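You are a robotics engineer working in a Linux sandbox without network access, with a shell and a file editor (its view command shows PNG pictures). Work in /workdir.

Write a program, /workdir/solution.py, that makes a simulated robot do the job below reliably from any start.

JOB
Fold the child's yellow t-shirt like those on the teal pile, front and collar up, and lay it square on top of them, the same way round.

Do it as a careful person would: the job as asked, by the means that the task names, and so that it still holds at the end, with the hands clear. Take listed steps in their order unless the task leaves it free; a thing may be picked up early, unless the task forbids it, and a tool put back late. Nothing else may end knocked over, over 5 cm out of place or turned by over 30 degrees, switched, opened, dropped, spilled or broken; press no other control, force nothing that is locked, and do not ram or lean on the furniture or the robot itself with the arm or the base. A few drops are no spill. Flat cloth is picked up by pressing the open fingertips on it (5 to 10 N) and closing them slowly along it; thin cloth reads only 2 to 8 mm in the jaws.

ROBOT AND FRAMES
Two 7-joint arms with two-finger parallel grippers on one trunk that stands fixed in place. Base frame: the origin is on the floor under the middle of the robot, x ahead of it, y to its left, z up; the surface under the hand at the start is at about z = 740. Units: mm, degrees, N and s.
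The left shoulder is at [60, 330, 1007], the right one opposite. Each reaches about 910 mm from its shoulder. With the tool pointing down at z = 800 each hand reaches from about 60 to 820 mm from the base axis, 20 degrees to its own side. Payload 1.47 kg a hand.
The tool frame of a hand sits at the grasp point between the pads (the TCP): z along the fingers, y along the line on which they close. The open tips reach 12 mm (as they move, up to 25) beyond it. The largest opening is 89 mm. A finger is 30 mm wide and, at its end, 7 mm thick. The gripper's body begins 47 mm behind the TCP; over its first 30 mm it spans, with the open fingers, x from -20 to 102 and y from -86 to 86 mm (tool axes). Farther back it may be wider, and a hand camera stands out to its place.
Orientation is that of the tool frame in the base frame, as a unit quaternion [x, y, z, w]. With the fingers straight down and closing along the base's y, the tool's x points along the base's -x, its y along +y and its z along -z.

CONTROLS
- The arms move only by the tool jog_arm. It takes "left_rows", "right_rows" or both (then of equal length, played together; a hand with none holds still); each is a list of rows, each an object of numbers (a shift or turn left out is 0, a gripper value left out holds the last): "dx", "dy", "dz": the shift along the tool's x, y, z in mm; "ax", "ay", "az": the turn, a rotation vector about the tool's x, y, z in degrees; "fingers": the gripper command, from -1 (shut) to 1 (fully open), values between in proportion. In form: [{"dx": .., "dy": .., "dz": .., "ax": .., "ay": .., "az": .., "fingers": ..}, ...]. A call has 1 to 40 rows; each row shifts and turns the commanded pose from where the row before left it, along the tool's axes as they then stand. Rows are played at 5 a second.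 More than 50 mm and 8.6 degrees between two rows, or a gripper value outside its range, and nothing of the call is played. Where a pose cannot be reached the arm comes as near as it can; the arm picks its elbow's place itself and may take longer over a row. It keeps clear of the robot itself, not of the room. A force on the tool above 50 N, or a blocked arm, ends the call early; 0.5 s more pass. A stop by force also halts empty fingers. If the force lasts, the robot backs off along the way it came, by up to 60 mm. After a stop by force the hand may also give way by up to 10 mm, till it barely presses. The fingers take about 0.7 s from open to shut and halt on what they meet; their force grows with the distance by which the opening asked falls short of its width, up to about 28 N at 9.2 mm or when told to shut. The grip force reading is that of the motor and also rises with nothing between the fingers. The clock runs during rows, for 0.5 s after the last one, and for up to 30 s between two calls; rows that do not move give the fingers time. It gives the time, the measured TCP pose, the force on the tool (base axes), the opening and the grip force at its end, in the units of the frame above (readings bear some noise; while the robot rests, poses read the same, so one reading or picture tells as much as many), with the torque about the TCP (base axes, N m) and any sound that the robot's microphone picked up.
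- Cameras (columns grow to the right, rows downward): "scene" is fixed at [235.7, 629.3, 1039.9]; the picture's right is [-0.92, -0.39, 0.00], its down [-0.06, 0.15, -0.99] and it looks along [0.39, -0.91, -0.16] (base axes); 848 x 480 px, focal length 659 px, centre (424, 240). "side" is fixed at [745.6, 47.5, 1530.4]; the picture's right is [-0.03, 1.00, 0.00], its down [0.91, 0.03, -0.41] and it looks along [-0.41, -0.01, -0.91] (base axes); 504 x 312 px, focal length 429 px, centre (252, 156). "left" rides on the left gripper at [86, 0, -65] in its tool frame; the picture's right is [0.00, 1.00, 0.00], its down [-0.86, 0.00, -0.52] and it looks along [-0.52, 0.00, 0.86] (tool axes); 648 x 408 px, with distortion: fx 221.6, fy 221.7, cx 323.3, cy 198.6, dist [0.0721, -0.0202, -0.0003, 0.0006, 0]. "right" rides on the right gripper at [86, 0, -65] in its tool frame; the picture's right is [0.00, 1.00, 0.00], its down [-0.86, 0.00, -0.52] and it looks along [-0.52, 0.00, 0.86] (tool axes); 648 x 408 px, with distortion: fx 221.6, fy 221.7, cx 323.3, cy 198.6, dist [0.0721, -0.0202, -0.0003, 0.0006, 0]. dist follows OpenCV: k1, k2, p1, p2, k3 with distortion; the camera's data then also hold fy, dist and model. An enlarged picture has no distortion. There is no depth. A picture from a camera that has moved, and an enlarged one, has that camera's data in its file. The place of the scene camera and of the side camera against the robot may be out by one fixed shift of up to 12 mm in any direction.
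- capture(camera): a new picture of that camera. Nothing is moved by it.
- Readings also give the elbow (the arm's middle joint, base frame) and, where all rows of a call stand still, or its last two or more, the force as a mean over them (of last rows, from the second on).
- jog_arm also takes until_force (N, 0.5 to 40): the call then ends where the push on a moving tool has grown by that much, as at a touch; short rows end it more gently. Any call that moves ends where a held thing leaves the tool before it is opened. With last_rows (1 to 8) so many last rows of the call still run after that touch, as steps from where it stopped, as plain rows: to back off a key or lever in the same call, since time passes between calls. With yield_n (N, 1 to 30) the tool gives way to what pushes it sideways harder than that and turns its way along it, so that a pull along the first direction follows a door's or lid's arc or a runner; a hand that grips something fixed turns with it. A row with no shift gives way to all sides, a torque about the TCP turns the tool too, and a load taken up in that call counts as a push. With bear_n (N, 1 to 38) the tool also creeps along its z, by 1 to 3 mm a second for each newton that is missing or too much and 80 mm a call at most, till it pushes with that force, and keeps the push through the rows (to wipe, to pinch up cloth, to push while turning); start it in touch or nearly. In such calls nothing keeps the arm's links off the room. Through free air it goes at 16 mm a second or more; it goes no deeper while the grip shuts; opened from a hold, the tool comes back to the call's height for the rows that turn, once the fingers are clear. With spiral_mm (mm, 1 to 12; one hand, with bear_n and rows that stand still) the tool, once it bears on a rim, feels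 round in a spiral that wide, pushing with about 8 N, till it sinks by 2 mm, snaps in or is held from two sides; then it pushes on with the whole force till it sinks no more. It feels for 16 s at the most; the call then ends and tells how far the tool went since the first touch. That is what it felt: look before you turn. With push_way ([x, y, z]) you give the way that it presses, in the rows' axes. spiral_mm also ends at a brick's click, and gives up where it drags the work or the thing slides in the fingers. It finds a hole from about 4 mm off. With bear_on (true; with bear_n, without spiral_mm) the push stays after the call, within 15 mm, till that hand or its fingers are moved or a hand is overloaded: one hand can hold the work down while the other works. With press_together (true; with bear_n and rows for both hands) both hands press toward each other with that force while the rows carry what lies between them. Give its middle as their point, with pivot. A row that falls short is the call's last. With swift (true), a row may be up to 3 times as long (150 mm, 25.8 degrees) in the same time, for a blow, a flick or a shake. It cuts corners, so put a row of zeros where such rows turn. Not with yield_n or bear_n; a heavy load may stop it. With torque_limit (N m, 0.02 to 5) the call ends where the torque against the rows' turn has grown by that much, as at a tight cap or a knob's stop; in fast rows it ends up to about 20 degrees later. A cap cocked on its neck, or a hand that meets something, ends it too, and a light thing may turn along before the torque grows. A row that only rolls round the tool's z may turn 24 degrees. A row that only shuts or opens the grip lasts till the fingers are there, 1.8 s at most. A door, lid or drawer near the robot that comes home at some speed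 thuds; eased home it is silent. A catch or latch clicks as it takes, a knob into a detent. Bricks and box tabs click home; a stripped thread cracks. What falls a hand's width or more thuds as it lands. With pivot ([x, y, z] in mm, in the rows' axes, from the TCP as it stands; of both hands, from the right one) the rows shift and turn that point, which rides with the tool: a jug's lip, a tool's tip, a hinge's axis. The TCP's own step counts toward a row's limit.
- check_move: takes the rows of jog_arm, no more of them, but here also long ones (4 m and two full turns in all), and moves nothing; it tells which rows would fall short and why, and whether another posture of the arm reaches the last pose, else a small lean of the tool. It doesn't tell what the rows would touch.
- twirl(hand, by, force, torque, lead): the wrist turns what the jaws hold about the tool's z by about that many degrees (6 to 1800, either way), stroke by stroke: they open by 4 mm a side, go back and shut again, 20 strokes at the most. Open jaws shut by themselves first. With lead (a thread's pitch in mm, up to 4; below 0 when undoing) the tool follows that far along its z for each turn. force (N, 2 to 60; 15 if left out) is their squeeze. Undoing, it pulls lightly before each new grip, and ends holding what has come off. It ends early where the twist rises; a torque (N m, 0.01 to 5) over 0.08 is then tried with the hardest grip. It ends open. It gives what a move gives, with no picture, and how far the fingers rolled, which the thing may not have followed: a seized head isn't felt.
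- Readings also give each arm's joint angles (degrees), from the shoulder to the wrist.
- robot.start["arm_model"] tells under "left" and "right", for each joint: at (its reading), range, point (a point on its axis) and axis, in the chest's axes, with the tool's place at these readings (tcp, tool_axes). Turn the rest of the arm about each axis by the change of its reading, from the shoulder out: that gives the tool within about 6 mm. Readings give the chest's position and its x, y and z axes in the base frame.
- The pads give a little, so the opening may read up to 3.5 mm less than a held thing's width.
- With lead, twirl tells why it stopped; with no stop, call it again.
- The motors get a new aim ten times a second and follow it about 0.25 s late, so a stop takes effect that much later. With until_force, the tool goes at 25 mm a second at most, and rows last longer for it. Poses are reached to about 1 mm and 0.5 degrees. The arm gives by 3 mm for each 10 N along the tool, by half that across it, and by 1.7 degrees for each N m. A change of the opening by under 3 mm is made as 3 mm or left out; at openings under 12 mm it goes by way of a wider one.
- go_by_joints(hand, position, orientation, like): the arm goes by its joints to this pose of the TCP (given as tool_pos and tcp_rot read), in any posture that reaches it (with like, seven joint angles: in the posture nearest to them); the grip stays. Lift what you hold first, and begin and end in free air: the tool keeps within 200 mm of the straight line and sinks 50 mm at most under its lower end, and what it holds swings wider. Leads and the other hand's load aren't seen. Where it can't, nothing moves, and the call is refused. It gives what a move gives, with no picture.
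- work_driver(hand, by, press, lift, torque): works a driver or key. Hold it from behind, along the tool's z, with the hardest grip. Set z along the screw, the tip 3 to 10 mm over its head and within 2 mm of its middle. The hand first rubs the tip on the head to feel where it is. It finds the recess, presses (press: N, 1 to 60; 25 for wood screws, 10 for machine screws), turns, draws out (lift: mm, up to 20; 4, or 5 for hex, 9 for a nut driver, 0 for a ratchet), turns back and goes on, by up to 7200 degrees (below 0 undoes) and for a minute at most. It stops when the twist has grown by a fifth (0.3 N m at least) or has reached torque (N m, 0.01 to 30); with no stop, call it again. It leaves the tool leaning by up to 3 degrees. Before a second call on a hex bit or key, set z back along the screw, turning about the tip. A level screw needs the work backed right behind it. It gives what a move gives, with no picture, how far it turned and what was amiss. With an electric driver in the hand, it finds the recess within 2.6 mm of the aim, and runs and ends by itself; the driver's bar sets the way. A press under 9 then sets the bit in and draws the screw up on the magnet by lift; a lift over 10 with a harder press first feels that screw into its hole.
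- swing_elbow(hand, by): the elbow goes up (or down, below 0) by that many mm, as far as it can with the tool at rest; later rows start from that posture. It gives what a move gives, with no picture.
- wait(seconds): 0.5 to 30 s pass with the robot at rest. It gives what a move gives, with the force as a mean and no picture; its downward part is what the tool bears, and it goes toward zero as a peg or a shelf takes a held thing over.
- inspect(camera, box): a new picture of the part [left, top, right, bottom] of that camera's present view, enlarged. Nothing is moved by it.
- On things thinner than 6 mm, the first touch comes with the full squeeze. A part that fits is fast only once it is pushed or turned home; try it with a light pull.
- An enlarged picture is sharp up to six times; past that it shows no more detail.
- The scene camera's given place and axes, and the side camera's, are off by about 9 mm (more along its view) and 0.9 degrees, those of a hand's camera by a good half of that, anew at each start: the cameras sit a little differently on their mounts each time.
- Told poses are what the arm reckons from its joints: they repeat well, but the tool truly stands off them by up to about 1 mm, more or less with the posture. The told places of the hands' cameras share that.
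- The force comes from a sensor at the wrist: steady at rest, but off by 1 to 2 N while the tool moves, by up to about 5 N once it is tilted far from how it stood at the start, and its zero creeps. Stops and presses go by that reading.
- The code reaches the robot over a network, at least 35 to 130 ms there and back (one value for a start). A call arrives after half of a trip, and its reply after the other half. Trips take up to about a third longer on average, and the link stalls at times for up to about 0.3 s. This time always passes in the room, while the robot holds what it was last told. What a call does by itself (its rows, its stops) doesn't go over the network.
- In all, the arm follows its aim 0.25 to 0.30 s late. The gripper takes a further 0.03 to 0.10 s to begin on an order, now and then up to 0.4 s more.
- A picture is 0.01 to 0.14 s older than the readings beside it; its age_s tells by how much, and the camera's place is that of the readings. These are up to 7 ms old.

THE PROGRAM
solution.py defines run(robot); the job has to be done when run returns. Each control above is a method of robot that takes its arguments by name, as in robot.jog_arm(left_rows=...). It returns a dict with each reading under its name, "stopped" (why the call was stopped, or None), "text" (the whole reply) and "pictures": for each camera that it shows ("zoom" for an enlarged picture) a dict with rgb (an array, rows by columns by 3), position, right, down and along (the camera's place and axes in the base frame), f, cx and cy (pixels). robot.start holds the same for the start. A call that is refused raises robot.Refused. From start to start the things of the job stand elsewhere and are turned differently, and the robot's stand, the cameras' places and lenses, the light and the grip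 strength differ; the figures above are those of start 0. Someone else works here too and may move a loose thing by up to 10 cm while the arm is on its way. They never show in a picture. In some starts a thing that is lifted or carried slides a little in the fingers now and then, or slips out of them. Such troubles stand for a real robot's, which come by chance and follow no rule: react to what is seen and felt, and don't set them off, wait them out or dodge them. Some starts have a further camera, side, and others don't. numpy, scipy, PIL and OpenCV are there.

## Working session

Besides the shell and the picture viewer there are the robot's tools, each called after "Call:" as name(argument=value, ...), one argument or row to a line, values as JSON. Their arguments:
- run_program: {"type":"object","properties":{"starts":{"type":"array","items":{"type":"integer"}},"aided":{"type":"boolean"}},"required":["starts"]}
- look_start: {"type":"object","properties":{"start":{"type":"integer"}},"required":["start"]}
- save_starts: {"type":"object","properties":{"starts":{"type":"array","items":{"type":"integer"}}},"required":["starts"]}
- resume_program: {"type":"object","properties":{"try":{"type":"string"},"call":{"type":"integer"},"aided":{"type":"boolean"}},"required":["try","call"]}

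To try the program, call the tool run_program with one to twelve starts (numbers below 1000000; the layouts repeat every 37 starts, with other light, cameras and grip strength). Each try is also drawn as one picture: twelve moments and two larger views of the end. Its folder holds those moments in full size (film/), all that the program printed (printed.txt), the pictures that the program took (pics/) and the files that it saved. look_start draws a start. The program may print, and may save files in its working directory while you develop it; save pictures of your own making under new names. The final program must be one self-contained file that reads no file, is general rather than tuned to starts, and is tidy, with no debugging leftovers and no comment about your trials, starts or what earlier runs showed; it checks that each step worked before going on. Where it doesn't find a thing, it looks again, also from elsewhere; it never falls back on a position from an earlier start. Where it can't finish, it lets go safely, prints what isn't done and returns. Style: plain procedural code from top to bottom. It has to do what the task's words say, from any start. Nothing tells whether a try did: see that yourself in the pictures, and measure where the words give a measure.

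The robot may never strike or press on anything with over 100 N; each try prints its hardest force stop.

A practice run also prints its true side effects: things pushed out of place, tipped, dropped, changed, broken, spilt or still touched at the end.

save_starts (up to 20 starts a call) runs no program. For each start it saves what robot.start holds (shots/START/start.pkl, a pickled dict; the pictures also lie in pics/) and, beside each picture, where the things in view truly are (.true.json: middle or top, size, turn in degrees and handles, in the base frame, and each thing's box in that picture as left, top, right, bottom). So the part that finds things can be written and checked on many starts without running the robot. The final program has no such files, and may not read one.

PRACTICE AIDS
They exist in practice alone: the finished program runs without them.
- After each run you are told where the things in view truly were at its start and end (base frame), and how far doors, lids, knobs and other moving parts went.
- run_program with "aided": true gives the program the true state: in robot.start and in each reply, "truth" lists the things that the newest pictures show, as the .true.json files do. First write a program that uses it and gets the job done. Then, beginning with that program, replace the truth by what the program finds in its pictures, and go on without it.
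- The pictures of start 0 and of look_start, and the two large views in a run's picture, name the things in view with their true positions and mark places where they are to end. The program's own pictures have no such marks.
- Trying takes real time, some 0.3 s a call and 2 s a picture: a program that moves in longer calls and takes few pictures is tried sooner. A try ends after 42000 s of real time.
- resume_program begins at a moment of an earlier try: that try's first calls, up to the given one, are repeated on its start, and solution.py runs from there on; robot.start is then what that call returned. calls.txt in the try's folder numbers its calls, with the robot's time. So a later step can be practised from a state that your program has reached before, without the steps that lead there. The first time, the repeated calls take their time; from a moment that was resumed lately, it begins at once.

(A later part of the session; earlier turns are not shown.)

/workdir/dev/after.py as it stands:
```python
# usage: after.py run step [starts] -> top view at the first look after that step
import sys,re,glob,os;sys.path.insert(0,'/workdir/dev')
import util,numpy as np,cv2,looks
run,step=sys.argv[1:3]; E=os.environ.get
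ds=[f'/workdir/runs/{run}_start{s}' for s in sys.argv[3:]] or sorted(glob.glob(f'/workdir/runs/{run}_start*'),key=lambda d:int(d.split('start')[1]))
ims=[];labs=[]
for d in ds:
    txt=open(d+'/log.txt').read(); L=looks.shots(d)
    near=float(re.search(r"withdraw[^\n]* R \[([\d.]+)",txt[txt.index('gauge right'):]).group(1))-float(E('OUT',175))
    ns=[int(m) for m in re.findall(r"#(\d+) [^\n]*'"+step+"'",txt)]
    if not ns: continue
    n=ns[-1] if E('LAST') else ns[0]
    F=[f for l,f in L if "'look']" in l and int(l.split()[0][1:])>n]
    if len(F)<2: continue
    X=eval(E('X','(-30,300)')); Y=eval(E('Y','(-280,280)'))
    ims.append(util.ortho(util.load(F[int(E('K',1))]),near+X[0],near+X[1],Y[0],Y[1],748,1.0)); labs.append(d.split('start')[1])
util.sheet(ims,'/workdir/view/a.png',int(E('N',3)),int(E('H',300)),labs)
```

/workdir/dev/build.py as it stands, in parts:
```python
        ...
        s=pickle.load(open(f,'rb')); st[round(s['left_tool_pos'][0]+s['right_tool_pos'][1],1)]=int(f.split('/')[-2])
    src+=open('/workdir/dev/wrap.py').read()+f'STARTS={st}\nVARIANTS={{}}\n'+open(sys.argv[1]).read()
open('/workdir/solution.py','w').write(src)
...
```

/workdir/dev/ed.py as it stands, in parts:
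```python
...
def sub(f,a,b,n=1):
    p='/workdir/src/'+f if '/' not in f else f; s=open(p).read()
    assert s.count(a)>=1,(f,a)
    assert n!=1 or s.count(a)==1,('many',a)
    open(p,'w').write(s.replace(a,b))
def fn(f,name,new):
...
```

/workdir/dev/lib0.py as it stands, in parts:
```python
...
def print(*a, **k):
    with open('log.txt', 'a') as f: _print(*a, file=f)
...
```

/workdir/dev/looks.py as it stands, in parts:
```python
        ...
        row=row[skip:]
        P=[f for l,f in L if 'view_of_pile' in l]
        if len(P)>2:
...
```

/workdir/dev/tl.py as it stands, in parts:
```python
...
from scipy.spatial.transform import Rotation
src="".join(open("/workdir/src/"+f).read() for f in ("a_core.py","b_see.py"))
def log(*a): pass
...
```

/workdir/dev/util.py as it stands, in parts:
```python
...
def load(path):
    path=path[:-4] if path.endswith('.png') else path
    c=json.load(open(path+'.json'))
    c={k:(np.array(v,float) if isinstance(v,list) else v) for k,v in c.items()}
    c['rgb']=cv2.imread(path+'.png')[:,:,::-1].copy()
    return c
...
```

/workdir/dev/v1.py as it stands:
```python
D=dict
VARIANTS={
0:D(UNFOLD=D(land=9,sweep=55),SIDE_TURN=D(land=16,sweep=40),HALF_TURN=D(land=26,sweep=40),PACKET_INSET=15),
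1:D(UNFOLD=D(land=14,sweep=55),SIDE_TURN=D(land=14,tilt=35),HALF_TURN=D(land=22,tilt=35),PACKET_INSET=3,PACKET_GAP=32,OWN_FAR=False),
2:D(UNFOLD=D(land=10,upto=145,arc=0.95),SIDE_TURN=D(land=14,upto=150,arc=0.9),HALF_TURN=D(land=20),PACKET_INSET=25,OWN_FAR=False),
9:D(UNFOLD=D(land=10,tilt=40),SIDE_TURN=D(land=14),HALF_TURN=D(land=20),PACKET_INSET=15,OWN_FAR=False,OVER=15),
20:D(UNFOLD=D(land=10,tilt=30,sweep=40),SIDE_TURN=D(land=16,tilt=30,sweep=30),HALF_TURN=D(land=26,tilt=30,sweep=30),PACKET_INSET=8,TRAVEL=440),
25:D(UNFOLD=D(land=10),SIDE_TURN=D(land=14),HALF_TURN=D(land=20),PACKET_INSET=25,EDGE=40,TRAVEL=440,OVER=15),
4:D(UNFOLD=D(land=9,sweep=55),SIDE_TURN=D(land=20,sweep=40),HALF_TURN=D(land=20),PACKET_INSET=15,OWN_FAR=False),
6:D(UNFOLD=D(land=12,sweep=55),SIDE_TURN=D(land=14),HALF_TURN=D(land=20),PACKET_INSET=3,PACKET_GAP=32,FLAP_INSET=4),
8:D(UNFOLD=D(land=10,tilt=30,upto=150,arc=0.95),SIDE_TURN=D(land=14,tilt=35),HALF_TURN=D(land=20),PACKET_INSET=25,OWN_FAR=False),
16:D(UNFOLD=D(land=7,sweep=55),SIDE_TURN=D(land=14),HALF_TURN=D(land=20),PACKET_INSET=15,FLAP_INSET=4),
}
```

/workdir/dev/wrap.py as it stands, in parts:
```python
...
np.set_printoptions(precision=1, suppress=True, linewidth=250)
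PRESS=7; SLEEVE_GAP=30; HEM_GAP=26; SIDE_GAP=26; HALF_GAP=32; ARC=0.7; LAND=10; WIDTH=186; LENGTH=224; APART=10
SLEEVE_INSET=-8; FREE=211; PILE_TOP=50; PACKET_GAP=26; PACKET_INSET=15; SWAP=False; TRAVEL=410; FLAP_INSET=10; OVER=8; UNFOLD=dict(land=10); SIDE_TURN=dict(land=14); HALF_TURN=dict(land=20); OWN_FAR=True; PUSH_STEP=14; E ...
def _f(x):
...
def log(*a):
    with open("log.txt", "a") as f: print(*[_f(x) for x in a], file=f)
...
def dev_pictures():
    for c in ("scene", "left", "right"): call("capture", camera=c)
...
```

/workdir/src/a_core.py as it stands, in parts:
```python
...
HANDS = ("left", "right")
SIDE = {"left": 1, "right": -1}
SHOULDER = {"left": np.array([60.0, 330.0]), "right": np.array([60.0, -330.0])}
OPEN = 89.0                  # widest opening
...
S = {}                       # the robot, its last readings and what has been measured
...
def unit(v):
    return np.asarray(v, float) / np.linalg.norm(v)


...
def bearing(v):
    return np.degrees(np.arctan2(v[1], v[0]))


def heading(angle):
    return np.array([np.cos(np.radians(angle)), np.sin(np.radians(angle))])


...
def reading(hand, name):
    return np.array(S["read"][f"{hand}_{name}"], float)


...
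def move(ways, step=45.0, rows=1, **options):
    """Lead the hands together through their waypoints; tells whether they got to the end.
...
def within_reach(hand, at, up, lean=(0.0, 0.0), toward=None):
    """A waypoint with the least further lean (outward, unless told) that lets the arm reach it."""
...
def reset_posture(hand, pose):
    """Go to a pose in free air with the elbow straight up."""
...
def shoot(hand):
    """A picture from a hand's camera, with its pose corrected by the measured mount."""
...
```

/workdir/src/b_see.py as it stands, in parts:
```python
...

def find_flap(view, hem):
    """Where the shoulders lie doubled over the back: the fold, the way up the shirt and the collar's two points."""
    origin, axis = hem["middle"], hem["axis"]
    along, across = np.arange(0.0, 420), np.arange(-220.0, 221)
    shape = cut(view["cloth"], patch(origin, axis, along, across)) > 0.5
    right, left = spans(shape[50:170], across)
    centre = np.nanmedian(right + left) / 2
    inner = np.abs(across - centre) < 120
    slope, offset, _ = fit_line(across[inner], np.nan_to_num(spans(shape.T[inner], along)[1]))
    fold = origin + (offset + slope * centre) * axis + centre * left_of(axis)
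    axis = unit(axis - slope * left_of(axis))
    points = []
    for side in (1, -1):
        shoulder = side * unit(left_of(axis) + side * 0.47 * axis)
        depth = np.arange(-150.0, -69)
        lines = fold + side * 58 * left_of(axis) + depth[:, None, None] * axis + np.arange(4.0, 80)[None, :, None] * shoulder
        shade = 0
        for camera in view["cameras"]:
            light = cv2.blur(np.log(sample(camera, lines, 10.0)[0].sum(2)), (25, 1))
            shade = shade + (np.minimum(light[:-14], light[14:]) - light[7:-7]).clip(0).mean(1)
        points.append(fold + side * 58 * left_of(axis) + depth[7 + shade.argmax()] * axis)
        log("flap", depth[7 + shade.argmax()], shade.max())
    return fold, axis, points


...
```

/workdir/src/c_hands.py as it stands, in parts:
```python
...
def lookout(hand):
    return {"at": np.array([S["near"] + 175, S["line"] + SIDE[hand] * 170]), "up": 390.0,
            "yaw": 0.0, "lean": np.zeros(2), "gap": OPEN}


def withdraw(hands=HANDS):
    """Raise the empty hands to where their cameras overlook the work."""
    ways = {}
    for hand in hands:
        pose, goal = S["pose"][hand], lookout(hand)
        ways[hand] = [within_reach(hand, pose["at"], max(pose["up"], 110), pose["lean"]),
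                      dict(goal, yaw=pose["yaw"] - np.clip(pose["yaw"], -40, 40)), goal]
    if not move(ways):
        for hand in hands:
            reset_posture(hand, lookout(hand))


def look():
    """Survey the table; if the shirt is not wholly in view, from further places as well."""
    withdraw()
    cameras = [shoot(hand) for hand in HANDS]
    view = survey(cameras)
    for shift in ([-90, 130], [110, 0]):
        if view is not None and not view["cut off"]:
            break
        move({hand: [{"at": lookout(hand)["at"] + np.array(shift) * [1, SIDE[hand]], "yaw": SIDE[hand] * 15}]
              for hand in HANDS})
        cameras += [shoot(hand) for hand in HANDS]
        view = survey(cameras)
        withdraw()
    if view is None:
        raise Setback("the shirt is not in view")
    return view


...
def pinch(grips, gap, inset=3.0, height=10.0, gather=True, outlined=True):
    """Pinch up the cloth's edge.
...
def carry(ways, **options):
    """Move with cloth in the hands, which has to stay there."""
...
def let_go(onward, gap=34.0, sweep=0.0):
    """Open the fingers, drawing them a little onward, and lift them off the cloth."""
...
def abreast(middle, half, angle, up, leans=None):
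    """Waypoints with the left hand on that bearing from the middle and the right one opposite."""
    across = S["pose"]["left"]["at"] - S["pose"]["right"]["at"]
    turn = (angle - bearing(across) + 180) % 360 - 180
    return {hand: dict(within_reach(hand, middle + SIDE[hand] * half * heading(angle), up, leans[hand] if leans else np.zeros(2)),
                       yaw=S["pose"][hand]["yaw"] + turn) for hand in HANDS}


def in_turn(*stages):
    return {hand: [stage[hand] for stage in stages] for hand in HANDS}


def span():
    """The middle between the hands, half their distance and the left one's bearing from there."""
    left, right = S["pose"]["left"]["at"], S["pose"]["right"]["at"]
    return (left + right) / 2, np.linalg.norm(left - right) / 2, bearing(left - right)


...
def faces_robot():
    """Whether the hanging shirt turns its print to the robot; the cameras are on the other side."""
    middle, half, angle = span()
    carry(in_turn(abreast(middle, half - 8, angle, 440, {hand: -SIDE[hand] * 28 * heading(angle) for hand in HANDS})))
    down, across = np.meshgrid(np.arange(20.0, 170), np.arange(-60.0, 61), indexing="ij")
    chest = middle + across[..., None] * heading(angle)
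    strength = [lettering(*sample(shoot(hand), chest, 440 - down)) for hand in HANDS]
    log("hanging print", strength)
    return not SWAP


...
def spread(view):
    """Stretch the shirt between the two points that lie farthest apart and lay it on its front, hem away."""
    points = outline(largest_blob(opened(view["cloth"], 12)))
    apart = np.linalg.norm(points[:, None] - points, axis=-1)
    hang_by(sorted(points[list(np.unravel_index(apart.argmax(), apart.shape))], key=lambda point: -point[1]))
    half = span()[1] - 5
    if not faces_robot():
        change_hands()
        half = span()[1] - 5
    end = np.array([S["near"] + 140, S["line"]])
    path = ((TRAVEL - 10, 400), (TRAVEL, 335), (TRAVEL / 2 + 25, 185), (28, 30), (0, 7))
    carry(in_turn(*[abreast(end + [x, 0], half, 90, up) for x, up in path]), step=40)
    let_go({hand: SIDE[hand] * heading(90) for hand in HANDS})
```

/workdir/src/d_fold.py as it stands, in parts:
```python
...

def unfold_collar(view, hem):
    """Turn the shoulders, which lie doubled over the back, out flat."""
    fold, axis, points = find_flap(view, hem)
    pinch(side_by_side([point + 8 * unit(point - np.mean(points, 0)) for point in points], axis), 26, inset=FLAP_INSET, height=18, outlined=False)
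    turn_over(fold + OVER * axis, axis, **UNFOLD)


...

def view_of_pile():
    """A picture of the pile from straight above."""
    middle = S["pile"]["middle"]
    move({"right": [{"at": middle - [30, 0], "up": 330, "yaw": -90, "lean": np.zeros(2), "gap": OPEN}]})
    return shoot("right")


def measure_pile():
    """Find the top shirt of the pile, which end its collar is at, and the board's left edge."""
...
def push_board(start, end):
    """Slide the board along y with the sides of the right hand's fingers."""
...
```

View /workdir/view/a.png

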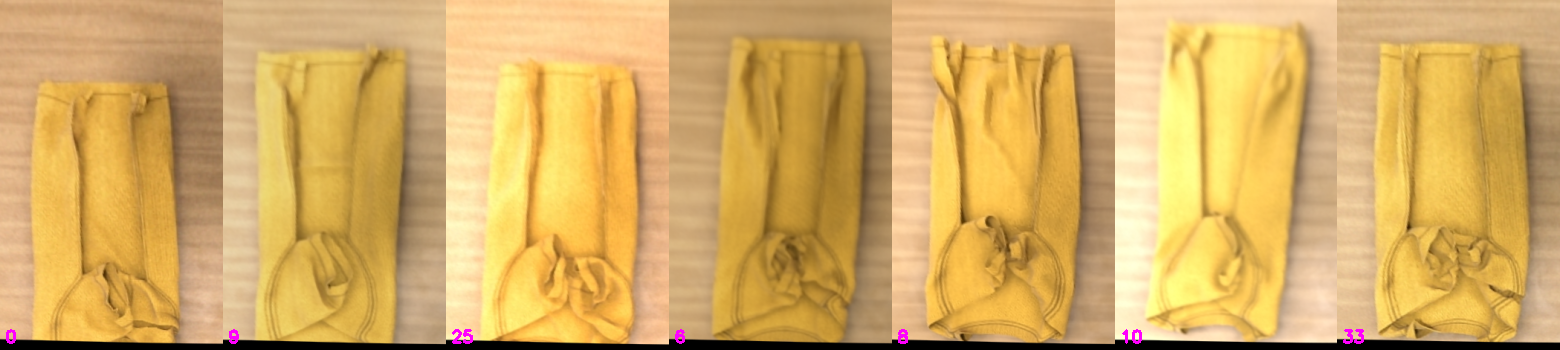

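```bash
cd /workdir && python - <<'E'
import sys;sys.path.insert(0,'dev')
from ed import *
sub('c_hands.py','S["near"] + 175, S["line"] + SIDE[hand] * 170','S["near"] + 135, S["line"] + SIDE[hand] * 150')
fn('c_hands.py','withdraw','''
def withdraw(hands=HANDS):
    """Raise the empty hands to where their cameras overlook the work, and undo any twist in the arms."""
    ways = {}
    for hand in hands:
        pose, goal = S["pose"][hand], lookout(hand)
        ways[hand] = [within_reach(hand, pose["at"], max(pose["up"], 110), pose["lean"]),
                      dict(goal, yaw=pose["yaw"] - np.clip(pose["yaw"], -40, 40)), goal]
    arrived = move(ways)
    for hand in hands:
        inward = -SIDE[hand] * bearing(lookout(hand)["at"] - SHOULDER[hand])
        log("joints", hand, S["read"][f"{hand}_joint angles"], inward)
        if not arrived or abs(reading(hand, "joint angles")[0] - inward) > 45:
            reset_posture(hand, lookout(hand))
''')
sub('c_hands.py','for shift in ([-90, 130], [110, 0]):','for shift in ([-50, 130], [150, 0]):')
sub('c_hands.py','    return not SWAP\n','    return max(strength) < 0.125\n')
sub('c_hands.py','end = np.array([S["near"] + 140, S["line"]])','end = np.array([S["near"] + FOLD_AT, S["line"]])')
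fn('d_fold.py','unfold_collar','''
def unfold_collar(hem):
    """Raise the hem till the shoulders, which lie doubled over the back, fall open, and draw the shirt out flat."""
    corners = sorted(hem["corners"], key=lambda corner: -corner[1])
    across = unit(corners[0] - corners[1])
    pinch({hand: {"edge": corner - 20 * SIDE[hand] * across, "inward": hem["axis"], "yaw": SIDE[hand] * 180,
                  "beside": [(SIDE[hand] * across, 20)]} for hand, corner in zip(HANDS, corners)}, HEM_GAP)
    middle, half, angle = span()
    fold, end = middle + (hem["length"] - 20) * hem["axis"], np.array([S["near"] + 440, S["line"]])
    rise = [abreast(middle + share * (fold - middle), half, angle, up) for share, up in ((0.05, 60), (0.35, 0.7 * HIGH), (0.9, HIGH), (1 + PAST / 280, HIGH))]
    carry(in_turn(*rise), step=30)
    dev_pictures()
    top = span()[0]
    carry(in_turn(*[abreast(top + share * (end - top), half, 90, up) for share, up in ((0.3, HIGH - 30), (0.65, 0.55 * HIGH), (0.94, 30), (1, 8))]), step=35)
    let_go({hand: heading(0) for hand in HANDS})
''')
sub('d_fold.py','unfold_collar(view, hem)','unfold_collar(hem)')
fn('b_see.py','find_flap','')
fn('d_fold.py','view_of_pile','''
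def view_of_pile():
    """A picture of the pile from straight above."""
    move({"right": [{"at": S["pile"]["middle"] - [0, 50], "up": 330, "yaw": -90, "lean": np.array([0.0, 20.0]), "gap": OPEN}]})
    return shoot("right")
''')
sub('d_fold.py','''    withdraw()
    measure_pile()
    home''','''    withdraw()
    measure_pile()
    home''')
sub('d_fold.py','''    withdraw()
    view_of_pile()
    dev_pictures()
    push_board(pile["board"] + 25, home + 20)
    S["pile"]["middle"][1] += home - pile["board"]
    view_of_pile()
''','''    withdraw(["left"])
    view_of_pile()
    dev_pictures()
    if RETURN:
        push_board(pile["board"] + 25, home + 20)
        S["pile"]["middle"][1] += home - pile["board"]
        view_of_pile()
''')
sub('d_fold.py','''    withdraw(["left"])
''','''    move({hand: [within_reach(hand, S["pose"][hand]["at"] + [0, SIDE[hand] * 40], 220, S["pose"][hand]["lean"])] for hand in HANDS})
    withdraw(["left"])
''')
s=open('dev/wrap.py').read()
s=s.replace('OWN_FAR=True; PUSH_STEP=14','OWN_FAR=False; RETURN=False; HIGH=340; PAST=30; FOLD_AT=80; PUSH_STEP=18').replace('PACKET_GAP=26; PACKET_INSET=15','PACKET_GAP=32; PACKET_INSET=3').replace('APART=10','APART=12')
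open('dev/wrap.py','w').write(s)
s=open('dev/after.py').read().replace("E('OUT',175)","E('OUT',135)"); open('dev/after.py','w').write(s)
s=open('dev/looks.py').read().replace("-175-30","-135-30"); open('dev/looks.py','w').write(s)
open('dev/v1.py','w').write('''
D=dict
VARIANTS={
0:D(HIGH=300,PAST=60,WIDTH=150,EDGE=24),
1:D(HIGH=330,PAST=30,WIDTH=150,EDGE=24,DRAG=80),
2:D(HIGH=360,PAST=0,WIDTH=150,EDGE=24,PACKET_GAP=40,PACKET_INSET=-3),
9:D(HIGH=330,PAST=60,WIDTH=162,EDGE=24),
20:D(HIGH=390,PAST=0,WIDTH=162,EDGE=24,DRAG=80),
25:D(HIGH=300,PAST=20,WIDTH=162,EDGE=24,PACKET_GAP=40,PACKET_INSET=-3,FOLD_AT=55),
3:D(HIGH=330,PAST=30,WIDTH=162,EDGE=17,FOLD_AT=55,SIDE_TURN=D(land=18,sweep=35)),
7:D(HIGH=360,PAST=30,WIDTH=174,EDGE=20,FOLD_AT=55,DRAG=80),
13:D(HIGH=330,PAST=0,WIDTH=174,EDGE=20,PACKET_GAP=48,PACKET_INSET=-3,FOLD_AT=110),
21:D(HIGH=360,PAST=60,WIDTH=162,EDGE=24,PACKET_GAP=48,PACKET_INSET=-3,FOLD_AT=110,DRAG=0),
23:D(HIGH=280,PAST=60,WIDTH=150,EDGE=20,PACKET_GAP=40,PACKET_INSET=-3,SIDE_TURN=D(land=18,sweep=35),DRAG=50),
30:D(HIGH=440,PAST=0,WIDTH=162,EDGE=24,PACKET_GAP=36,PACKET_INSET=0,DRAG=40),
}
''')
E
grep -n "norm(lean) < 13" src/d_fold.py; python dev/build.py dev/v1.py; python - <<'E'
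import pickle
s=pickle.load(open('/workdir/shots/0/start.pkl','rb')); print([k for k in s if 'joint' in k], s['arm_model']['left']['range'])
E
```

```text
10:        lean = lean if np.linalg.norm(lean) < 13 else np.zeros(2)
['left_joint angles', 'right_joint angles'] [[-175.0, 175.0], [-116.0, 118.0], [-175.0, 175.0], [-3.0, 181.0], [-175.0, 175.0], [-95.0, 178.0], [-175.0, 175.0]]
```

Call:
run_program(
  starts=[0,1,2,9,20,25,3,7,13,21,23,30],
  aided=true,
)

```text
start 0: the program ran to its end; ended at 135 s after 73 calls; force stops 0; side effects: none; picture: runs/012_start0/film.png
truly, at the start (base frame, mm): yellow t-shirt middle [474.0, 54.0, 772.0], its own corners (two of the hem, then the upper outer ends) [[395.0, 50.0, 741.0], [467.0, 59.0, 741.0], [523.0, -44.0, 741.0], [419.0, 131.0, 741.0]], the middle of its top edge [558.0, 32.0, 745.0], 20% lying open; folded teal t-shirt middle [416.0, -385.0, 779.0], turned -89.0 degrees; folded teal t-shirt middle [426.0, -380.0, 758.0], turned -91.0 degrees; linen board middle [421.0, -380.0, 744.0], turned -90.0 degrees
truly, at the end (base frame, mm): yellow t-shirt middle [455.0, 45.0, 749.0], its own corners (two of the hem, then the upper outer ends) [[667.0, 64.0, 753.0], [677.0, 27.0, 759.0], [355.0, 100.0, 766.0], [352.0, 3.0, 758.0]], the middle of its top edge [270.0, 34.0, 742.0], 47% lying open

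start 1: the program ran to its end; ended at 126 s after 63 calls; force stops 0; side effects: none; picture: runs/012_start1/film.png
truly, at the start (base frame, mm): yellow t-shirt middle [474.0, 4.0, 772.0], its own corners (two of the hem, then the upper outer ends) [[395.0, 0.0, 741.0], [467.0, 9.0, 741.0], [523.0, -94.0, 741.0], [419.0, 81.0, 741.0]], the middle of its top edge [558.0, -18.0, 745.0], 20% lying open; folded teal t-shirt middle [410.0, -438.0, 779.0], turned -88.0 degrees; folded teal t-shirt middle [420.0, -434.0, 758.0], turned -91.0 degrees; linen board middle [415.0, -434.0, 744.0], turned -90.0 degrees
truly, at the end (base frame, mm): yellow t-shirt middle [451.0, 37.0, 746.0], its own corners (two of the hem, then the upper outer ends) [[671.0, 154.0, 742.0], [667.0, -36.0, 755.0], [349.0, 79.0, 760.0], [344.0, 237.0, 757.0]], the middle of its top edge [260.0, 0.0, 748.0], 70% lying open

start 2: the program ran to its end; ended at 134 s after 70 calls; force stops 0; side effects: none; picture: runs/012_start2/film.png
truly, at the start (base frame, mm): yellow t-shirt middle [524.0, -96.0, 772.0], its own corners (two of the hem, then the upper outer ends) [[445.0, -100.0, 741.0], [517.0, -91.0, 741.0], [573.0, -194.0, 741.0], [469.0, -19.0, 741.0]], the middle of its top edge [608.0, -118.0, 745.0], 20% lying open; folded teal t-shirt middle [463.0, -541.0, 779.0], turned -88.0 degrees
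truly, at the end (base frame, mm): yellow t-shirt middle [504.0, 55.0, 749.0], its own corners (two of the hem, then the upper outer ends) [[709.0, 157.0, 742.0], [721.0, -31.0, 755.0], [417.0, 108.0, 755.0], [365.0, 114.0, 766.0]], the middle of its top edge [364.0, -11.0, 743.0], 53% lying open

start 9: the program ran to its end; ended at 116 s after 63 calls; force stops 0; side effects: none; picture: runs/012_start9/film.png
truly, at the start (base frame, mm): yellow t-shirt middle [574.0, -96.0, 772.0], its own corners (two of the hem, then the upper outer ends) [[495.0, -100.0, 741.0], [567.0, -91.0, 741.0], [623.0, -194.0, 741.0], [519.0, -19.0, 741.0]], the middle of its top edge [658.0, -118.0, 745.0], 20% lying open; folded teal t-shirt middle [516.0, -534.0, 779.0], turned -89.0 degrees; folded teal t-shirt middle [526.0, -530.0, 758.0], turned -91.0 degrees; linen board middle [521.0, -530.0, 744.0], turned -90.0 degrees
truly, at the end (base frame, mm): yellow t-shirt middle [543.0, 28.0, 747.0], its own corners (two of the hem, then the upper outer ends) [[753.0, 156.0, 742.0], [763.0, -34.0, 766.0], [449.0, 54.0, 772.0], [422.0, 220.0, 759.0]], the middle of its top edge [373.0, -6.0, 742.0], 69% lying open

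start 20: the program ran to its end; ended at 142 s after 73 calls; force stops 0; side effects: none; picture: runs/012_start20/film.png
truly, at the start (base frame, mm): yellow t-shirt middle [524.0, 4.0, 772.0], its own corners (two of the hem, then the upper outer ends) [[445.0, 0.0, 741.0], [517.0, 9.0, 741.0], [573.0, -94.0, 741.0], [469.0, 81.0, 741.0]], the middle of its top edge [608.0, -18.0, 745.0], 20% lying open; folded teal t-shirt middle [466.0, -435.0, 779.0], turned -89.0 degrees; folded teal t-shirt middle [476.0, -431.0, 758.0], turned -91.0 degrees; linen board middle [471.0, -430.0, 744.0], turned -90.0 degrees
truly, at the end (base frame, mm): yellow t-shirt middle [530.0, 19.0, 749.0], its own corners (two of the hem, then the upper outer ends) [[711.0, 143.0, 742.0], [699.0, -37.0, 756.0], [454.0, -47.0, 758.0], [458.0, 147.0, 741.0]], the middle of its top edge [350.0, -24.0, 743.0], 60% lying open

start 25: the program ran to its end; ended at 146 s after 73 calls; force stops 0; side effects: none; picture: runs/012_start25/film.png
truly, at the start (base frame, mm): yellow t-shirt middle [524.0, -46.0, 772.0], its own corners (two of the hem, then the upper outer ends) [[445.0, -50.0, 741.0], [517.0, -41.0, 741.0], [573.0, -144.0, 741.0], [469.0, 31.0, 741.0]], the middle of its top edge [608.0, -68.0, 745.0], 20% lying open; folded teal t-shirt middle [466.0, -485.0, 779.0], turned -89.0 degrees; folded teal t-shirt middle [476.0, -480.0, 758.0], turned -91.0 degrees; linen board middle [471.0, -480.0, 744.0], turned -90.0 degrees
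truly, at the end (base frame, mm): yellow t-shirt middle [493.0, 16.0, 748.0], its own corners (two of the hem, then the upper outer ends) [[707.0, 85.0, 775.0], [712.0, -18.0, 770.0], [382.0, 45.0, 760.0], [384.0, 61.0, 773.0]], the middle of its top edge [300.0, -23.0, 742.0], 55% lying open

start 3: the program ran to its end; ended at 120 s after 63 calls; force stops 0; side effects: none; picture: runs/012_start3/film.png
truly, at the start (base frame, mm): yellow t-shirt middle [474.0, 4.0, 772.0], its own corners (two of the hem, then the upper outer ends) [[395.0, 0.0, 741.0], [467.0, 9.0, 741.0], [523.0, -94.0, 741.0], [419.0, 81.0, 741.0]], the middle of its top edge [558.0, -18.0, 745.0], 20% lying open; folded teal t-shirt middle [409.0, -439.0, 779.0], turned -88.0 degrees; folded teal t-shirt middle [420.0, -434.0, 758.0], turned -91.0 degrees; linen board middle [415.0, -434.0, 744.0], turned -89.0 degrees
truly, at the end (base frame, mm): yellow t-shirt middle [450.0, 38.0, 746.0], its own corners (two of the hem, then the upper outer ends) [[666.0, 160.0, 742.0], [672.0, -17.0, 758.0], [334.0, 0.0, 776.0], [349.0, 240.0, 754.0]], the middle of its top edge [254.0, 7.0, 742.0], 70% lying open

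start 7: the program ran to its end; ended at 137 s after 73 calls; force stops 0; side effects: none; picture: runs/012_start7/film.png
truly, at the start (base frame, mm): yellow t-shirt middle [474.0, 4.0, 772.0], its own corners (two of the hem, then the upper outer ends) [[395.0, 0.0, 741.0], [467.0, 9.0, 741.0], [523.0, -94.0, 741.0], [419.0, 81.0, 741.0]], the middle of its top edge [558.0, -18.0, 745.0], 20% lying open; folded teal t-shirt middle [416.0, -435.0, 779.0], turned -89.0 degrees; folded teal t-shirt middle [426.0, -430.0, 758.0], turned -91.0 degrees
truly, at the end (base frame, mm): yellow t-shirt middle [450.0, 13.0, 750.0], its own corners (two of the hem, then the upper outer ends) [[647.0, 87.0, 746.0], [664.0, -52.0, 750.0], [374.0, 10.0, 754.0], [368.0, 76.0, 768.0]], the middle of its top edge [256.0, -9.0, 745.0], 51% lying open

start 13: the program ran to its end; ended at 130 s after 69 calls; force stops 0; side effects: none; picture: runs/012_start13/film.png
truly, at the start (base frame, mm): yellow t-shirt middle [474.0, -96.0, 772.0], its own corners (two of the hem, then the upper outer ends) [[395.0, -100.0, 741.0], [467.0, -91.0, 741.0], [523.0, -194.0, 741.0], [419.0, -19.0, 741.0]], the middle of its top edge [558.0, -118.0, 745.0], 20% lying open; folded teal t-shirt middle [416.0, -535.0, 779.0], turned -89.0 degrees; folded teal t-shirt middle [426.0, -530.0, 758.0], turned -91.0 degrees; linen board middle [421.0, -530.0, 744.0], turned -90.0 degrees
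truly, at the end (base frame, mm): yellow t-shirt middle [465.0, 35.0, 747.0], its own corners (two of the hem, then the upper outer ends) [[666.0, 157.0, 745.0], [694.0, -36.0, 761.0], [425.0, 61.0, 763.0], [343.0, 209.0, 754.0]], the middle of its top edge [300.0, -2.0, 744.0], 63% lying open

start 21: the program ran to its end; ended at 134 s after 70 calls; force stops 0; side effects: none; picture: runs/012_start21/film.png
truly, at the start (base frame, mm): yellow t-shirt middle [574.0, -96.0, 772.0], its own corners (two of the hem, then the upper outer ends) [[495.0, -100.0, 741.0], [567.0, -91.0, 741.0], [623.0, -194.0, 741.0], [519.0, -19.0, 741.0]], the middle of its top edge [658.0, -118.0, 745.0], 20% lying open; folded teal t-shirt middle [516.0, -534.0, 779.0], turned -89.0 degrees; folded teal t-shirt middle [526.0, -530.0, 758.0], turned -91.0 degrees; linen board middle [521.0, -530.0, 744.0], turned -90.0 degrees
truly, at the end (base frame, mm): yellow t-shirt middle [541.0, 53.0, 746.0], its own corners (two of the hem, then the upper outer ends) [[758.0, 159.0, 742.0], [767.0, -21.0, 755.0], [458.0, 100.0, 752.0], [416.0, 228.0, 752.0]], the middle of its top edge [353.0, 32.0, 748.0], 64% lying open

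start 23: the program ran to its end; ended at 147 s after 73 calls; force stops 0; side effects: none; picture: runs/012_start23/film.png
truly, at the start (base frame, mm): yellow t-shirt middle [524.0, 4.0, 772.0], its own corners (two of the hem, then the upper outer ends) [[445.0, 0.0, 741.0], [517.0, 9.0, 741.0], [573.0, -94.0, 741.0], [469.0, 81.0, 741.0]], the middle of its top edge [608.0, -18.0, 745.0], 20% lying open; folded teal t-shirt middle [466.0, -435.0, 779.0], turned -89.0 degrees; folded teal t-shirt middle [476.0, -430.0, 758.0], turned -91.0 degrees; linen board middle [471.0, -430.0, 744.0], turned -90.0 degrees
truly, at the end (base frame, mm): yellow t-shirt middle [493.0, 27.0, 749.0], its own corners (two of the hem, then the upper outer ends) [[705.0, 91.0, 752.0], [699.0, 1.0, 760.0], [389.0, 72.0, 762.0], [413.0, 91.0, 786.0]], the middle of its top edge [300.0, -7.0, 742.0], 52% lying open

start 30: the program ran to its end; ended at 140 s after 67 calls; force stops 0; side effects: none; picture: runs/012_start30/film.png
truly, at the start (base frame, mm): yellow t-shirt middle [524.0, -46.0, 772.0], its own corners (two of the hem, then the upper outer ends) [[445.0, -50.0, 741.0], [517.0, -41.0, 741.0], [573.0, -144.0, 741.0], [469.0, 31.0, 741.0]], the middle of its top edge [608.0, -68.0, 745.0], 20% lying open; folded teal t-shirt middle [466.0, -485.0, 779.0], turned -89.0 degrees; folded teal t-shirt middle [476.0, -480.0, 758.0], turned -91.0 degrees; linen board middle [471.0, -480.0, 744.0], turned -90.0 degrees
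truly, at the end (base frame, mm): yellow t-shirt middle [585.0, -7.0, 753.0], its own corners (two of the hem, then the upper outer ends) [[697.0, 146.0, 742.0], [685.0, -119.0, 742.0], [565.0, -150.0, 741.0], [561.0, 146.0, 748.0]], the middle of its top edge [466.0, -6.0, 744.0], 50% lying open
```

```bash
cd /workdir; ls runs | tail -15; for d in runs/012_start*; do echo == $d; tail -8 $d/log.txt | cut -c1-260; cat $d/printed.txt | tail -3 | cut -c1-260; done
```

```text
011_start6
011_start8
011_start9
012_start0
012_start1
012_start13
012_start2
012_start20
012_start21
012_start23
012_start25
012_start3
012_start30
012_start7
012_start9
== runs/012_start0
#71 capture left ['shoot', 'look'] gap 88.9
#72 capture right ['shoot', 'look'] gap 88.9
   TRUE [455.0, 45.0, 749.0] [[667.0, 64.0, 753.0], [677.0, 27.0, 759.0], [355.0, 100.0, 766.0], [352.0, 3.0, 758.0]] [270.0, 34.0, 742.0] 0.470 773.0
view None
#73 t=135.0 jog_arm ['withdraw', 'run'] L [346.6, 175.1, 1155.7] w88.9 F[-0.3, -0.1, 0.0] R [346.9, -123.8, 1155.2] w88.9 F[0.1, -0.3, 0.4] 
joints left [14.0, -26.8, 9.9, 110.7, 4.4, 96.0, -156.8] 28.2
joints right [70.3, -24.3, -24.9, 106.8, -10.2, 95.6, -133.6] 35.7
wall 1457.7
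== runs/012_start1
#61 capture left ['shoot', 'look'] gap 88.9
#62 capture right ['shoot', 'look'] gap 88.5
   TRUE [451.0, 37.0, 746.0] [[671.0, 154.0, 742.0], [667.0, -36.0, 755.0], [349.0, 79.0, 760.0], [344.0, 237.0, 757.0]] [260.0, 0.000, 748.0] 0.700 766.0
view None
#63 t=126.3 jog_arm ['withdraw', 'run'] L [344.8, 150.4, 1155.8] w88.9 F[-0.4, 0.1, 0.4] R [345.1, -150.5, 1155.4] w88.5 F[0.2, -0.1, 0.3] 
joints left [43.0, -24.8, -7.6, 109.5, -3.2, 95.1, -144.3] 32.3
joints right [22.8, -24.9, 6.8, 109.8, 2.6, 94.7, -150.8] 32.3
wall 1386.9
== runs/012_start13
#67 capture left ['shoot', 'look'] gap 88.7
#68 capture right ['shoot', 'look'] gap 88.3
   TRUE [465.0, 35.0, 747.0] [[666.0, 157.0, 745.0], [694.0, -36.0, 761.0], [425.0, 61.0, 763.0], [343.0, 209.0, 754.0]] [300.0, -2.0, 744.0] 0.630 777.0
view None
#69 t=130.1 jog_arm ['withdraw', 'run'] L [345.3, 149.7, 1155.1] w88.7 F[-0.1, -0.5, -0.1] R [345.0, -149.9, 1156.0] w88.3 F[0.0, -0.2, -0.1] 
joints left [-0.200, -27.2, 22.6, 109.2, 10.1, 96.2, -158.9] 32.3
joints right [68.3, -28.1, -24.7, 109.2, -11.4, 96.3, -135.0] 32.3
wall 1428.1
== runs/012_start2
#68 capture left ['shoot', 'look'] gap 88.8
#69 capture right ['shoot', 'look'] gap 88.8
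   TRUE [504.0, 55.0, 749.0] [[709.0, 157.0, 742.0], [721.0, -31.0, 755.0], [417.0, 108.0, 755.0], [365.0, 114.0, 766.0]] [364.0, -11.0, 743.0] 0.530 778.0
view None
#70 t=134.1 jog_arm ['withdraw', 'run'] L [391.8, 149.5, 1155.2] w88.8 F[-0.2, -0.2, 0.2] R [391.1, -150.4, 1154.9] w88.8 F[0.0, -0.5, 0.9] 
joints left [41.1, -17.2, -9.9, 103.2, -3.0, 93.9, -148.3] 28.5
joints right [64.9, -20.0, -27.9, 103.2, -9.3, 94.7, -142.2] 28.5
wall 1414.7
== runs/012_start20
#71 capture left ['shoot', 'look'] gap 88.8
#72 capture right ['shoot', 'look'] gap 88.8
   TRUE [530.0, 19.0, 749.0] [[711.0, 143.0, 742.0], [699.0, -37.0, 756.0], [454.0, -47.0, 758.0], [458.0, 147.0, 741.0]] [350.0, -24.0, 743.0] 0.600 794.0
view None
#73 t=142.2 jog_arm ['withdraw', 'run'] L [391.4, 150.3, 1155.5] w88.8 F[-0.5, 0.3, -0.1] R [390.8, -149.6, 1155.6] w88.8 F[0.0, 0.1, -0.1] 
joints left [25.4, -17.1, 2.4, 103.3, 0.700, 93.8, -152.2] 28.5
joints right [71.1, -21.1, -32.2, 102.9, -11.0, 95.2, -140.6] 28.5
wall 1635.6
== runs/012_start21
#68 capture left ['shoot', 'look'] gap 88.8
#69 capture right ['shoot', 'look'] gap 88.8
   TRUE [541.0, 53.0, 746.0] [[758.0, 159.0, 742.0], [767.0, -21.0, 755.0], [458.0, 100.0, 752.0], [416.0, 228.0, 752.0]] [353.0, 32.0, 748.0] 0.640 772.0
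view None
#70 t=133.6 jog_arm ['withdraw', 'run'] L [431.2, 150.6, 1154.4] w88.8 F[0.4, -0.1, 0.1] R [430.7, -148.8, 1154.2] w88.8 F[0.0, -0.1, 0.4] 
joints left [25.3, -10.2, 0.400, 97.0, 0.200, 93.4, -154.3] 25.9
joints right [69.1, -13.1, -36.4, 96.8, -7.4, 94.0, -147.1] 25.9
wall 1562.0
== runs/012_start23
#71 capture left ['shoot', 'look'] gap 88.8
#72 capture right ['shoot', 'look'] gap 88.3
   TRUE [493.0, 27.0, 749.0] [[705.0, 91.0, 752.0], [699.0, 1.000, 760.0], [389.0, 72.0, 762.0], [413.0, 91.0, 786.0]] [300.0, -7.0, 742.0] 0.520 795.0
view None
#73 t=147.0 jog_arm ['withdraw', 'run'] L [385.0, 149.8, 1155.8] w88.8 F[-0.1, 0.0, -0.3] R [385.1, -150.0, 1155.5] w88.3 F[0.0, -0.3, 0.1] 
joints left [2.9, -19.3, 20.0, 103.8, 6.7, 94.6, -158.0] 29.0
joints right [73.4, -23.0, -32.9, 104.0, -12.4, 95.3, -138.6] 29.0
wall 1497.2
== runs/012_start25
#71 capture left ['shoot', 'look'] gap 88.4
#72 capture right ['shoot', 'look'] gap 88.7
   TRUE [493.0, 16.0, 748.0] [[707.0, 85.0, 775.0], [712.0, -18.0, 770.0], [382.0, 45.0, 760.0], [384.0, 61.0, 773.0]] [300.0, -23.0, 742.0] 0.550 778.0
view None
#73 t=145.7 jog_arm ['withdraw', 'run'] L [384.8, 150.5, 1154.8] w88.4 F[-0.1, 0.0, 0.0] R [385.5, -150.0, 1156.2] w88.7 F[-0.6, 0.3, 0.6] 
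joints left [23.7, -17.8, 3.9, 103.9, 1.5, 94.3, -152.4] 29.0
joints right [73.0, -22.3, -33.1, 103.3, -11.6, 95.8, -139.2] 29.0
wall 1551.6
== runs/012_start3
#61 capture left ['shoot', 'look'] gap 88.4
#62 capture right ['shoot', 'look'] gap 88.8
   TRUE [450.0, 38.0, 746.0] [[666.0, 160.0, 742.0], [672.0, -17.0, 758.0], [334.0, 0.000, 776.0], [349.0, 240.0, 754.0]] [254.0, 7.0, 742.0] 0.700 785.0
view None
#63 t=119.7 jog_arm ['withdraw', 'run'] L [342.7, 150.1, 1156.4] w88.4 F[0.1, 0.3, 0.1] R [343.7, -149.9, 1154.9] w88.8 F[0.2, 0.1, 0.0] 
joints left [47.0, -25.2, -10.2, 109.4, -4.4, 95.5, -142.5] 32.5
joints right [68.9, -28.2, -24.9, 109.3, -11.7, 96.7, -134.5] 32.5
wall 1362.8
== runs/012_start30
#65 capture left ['shoot', 'look'] gap 88.8
#66 capture right ['shoot', 'look'] gap 88.8
   TRUE [585.0, -7.0, 753.0] [[697.0, 146.0, 742.0], [685.0, -119.0, 742.0], [565.0, -150.0, 741.0], [561.0, 146.0, 748.0]] [466.0, -6.0, 744.0] 0.500 792.0
view None
#67 t=140.4 jog_arm ['withdraw', 'run'] L [376.1, 150.1, 1155.2] w88.8 F[-0.2, -0.1, 0.2] R [377.0, -149.7, 1155.9] w88.8 F[-0.1, 0.0, -0.2] 
joints left [41.6, -20.0, -9.0, 105.7, -3.3, 93.9, -147.1] 29.6
joints right [55.8, -21.0, -19.8, 105.2, -6.8, 94.5, -143.3] 29.6
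wall 1526.9
== runs/012_start7
#71 capture left ['shoot', 'look'] gap 88.4
#72 capture right ['shoot', 'look'] gap 88.7
   TRUE [450.0, 13.0, 750.0] [[647.0, 87.0, 746.0], [664.0, -52.0, 750.0], [374.0, 10.0, 754.0], [368.0, 76.0, 768.0]] [256.0, -9.0, 745.0] 0.510 783.0
view None
#73 t=137.3 jog_arm ['withdraw', 'run'] L [342.5, 150.0, 1155.4] w88.4 F[0.4, 0.1, 0.2] R [343.3, -149.3, 1155.6] w88.7 F[-0.3, 0.1, 0.1] 
joints left [55.0, -26.4, -15.7, 109.9, -6.9, 95.4, -140.2] 32.5
joints right [75.7, -29.7, -29.0, 109.0, -14.1, 97.5, -131.8] 32.5
wall 1561.1
== runs/012_start9
#61 capture left ['shoot', 'look'] gap 88.8
#62 capture right ['shoot', 'look'] gap 88.8
   TRUE [543.0, 28.0, 747.0] [[753.0, 156.0, 742.0], [763.0, -34.0, 766.0], [449.0, 54.0, 772.0], [422.0, 220.0, 759.0]] [373.0, -6.0, 742.0] 0.690 781.0
view None
#63 t=115.5 jog_arm ['withdraw', 'run'] L [433.3, 150.0, 1154.8] w88.8 F[-0.2, -0.4, -0.5] R [433.8, -149.1, 1155.6] w88.8 F[0.0, 0.1, 0.2] 
joints left [13.4, -10.1, 10.7, 96.6, 1.9, 93.5, -155.7] 25.8
joints right [65.5, -12.1, -33.8, 96.3, -6.6, 93.9, -148.3] 25.8
wall 1277.0
```

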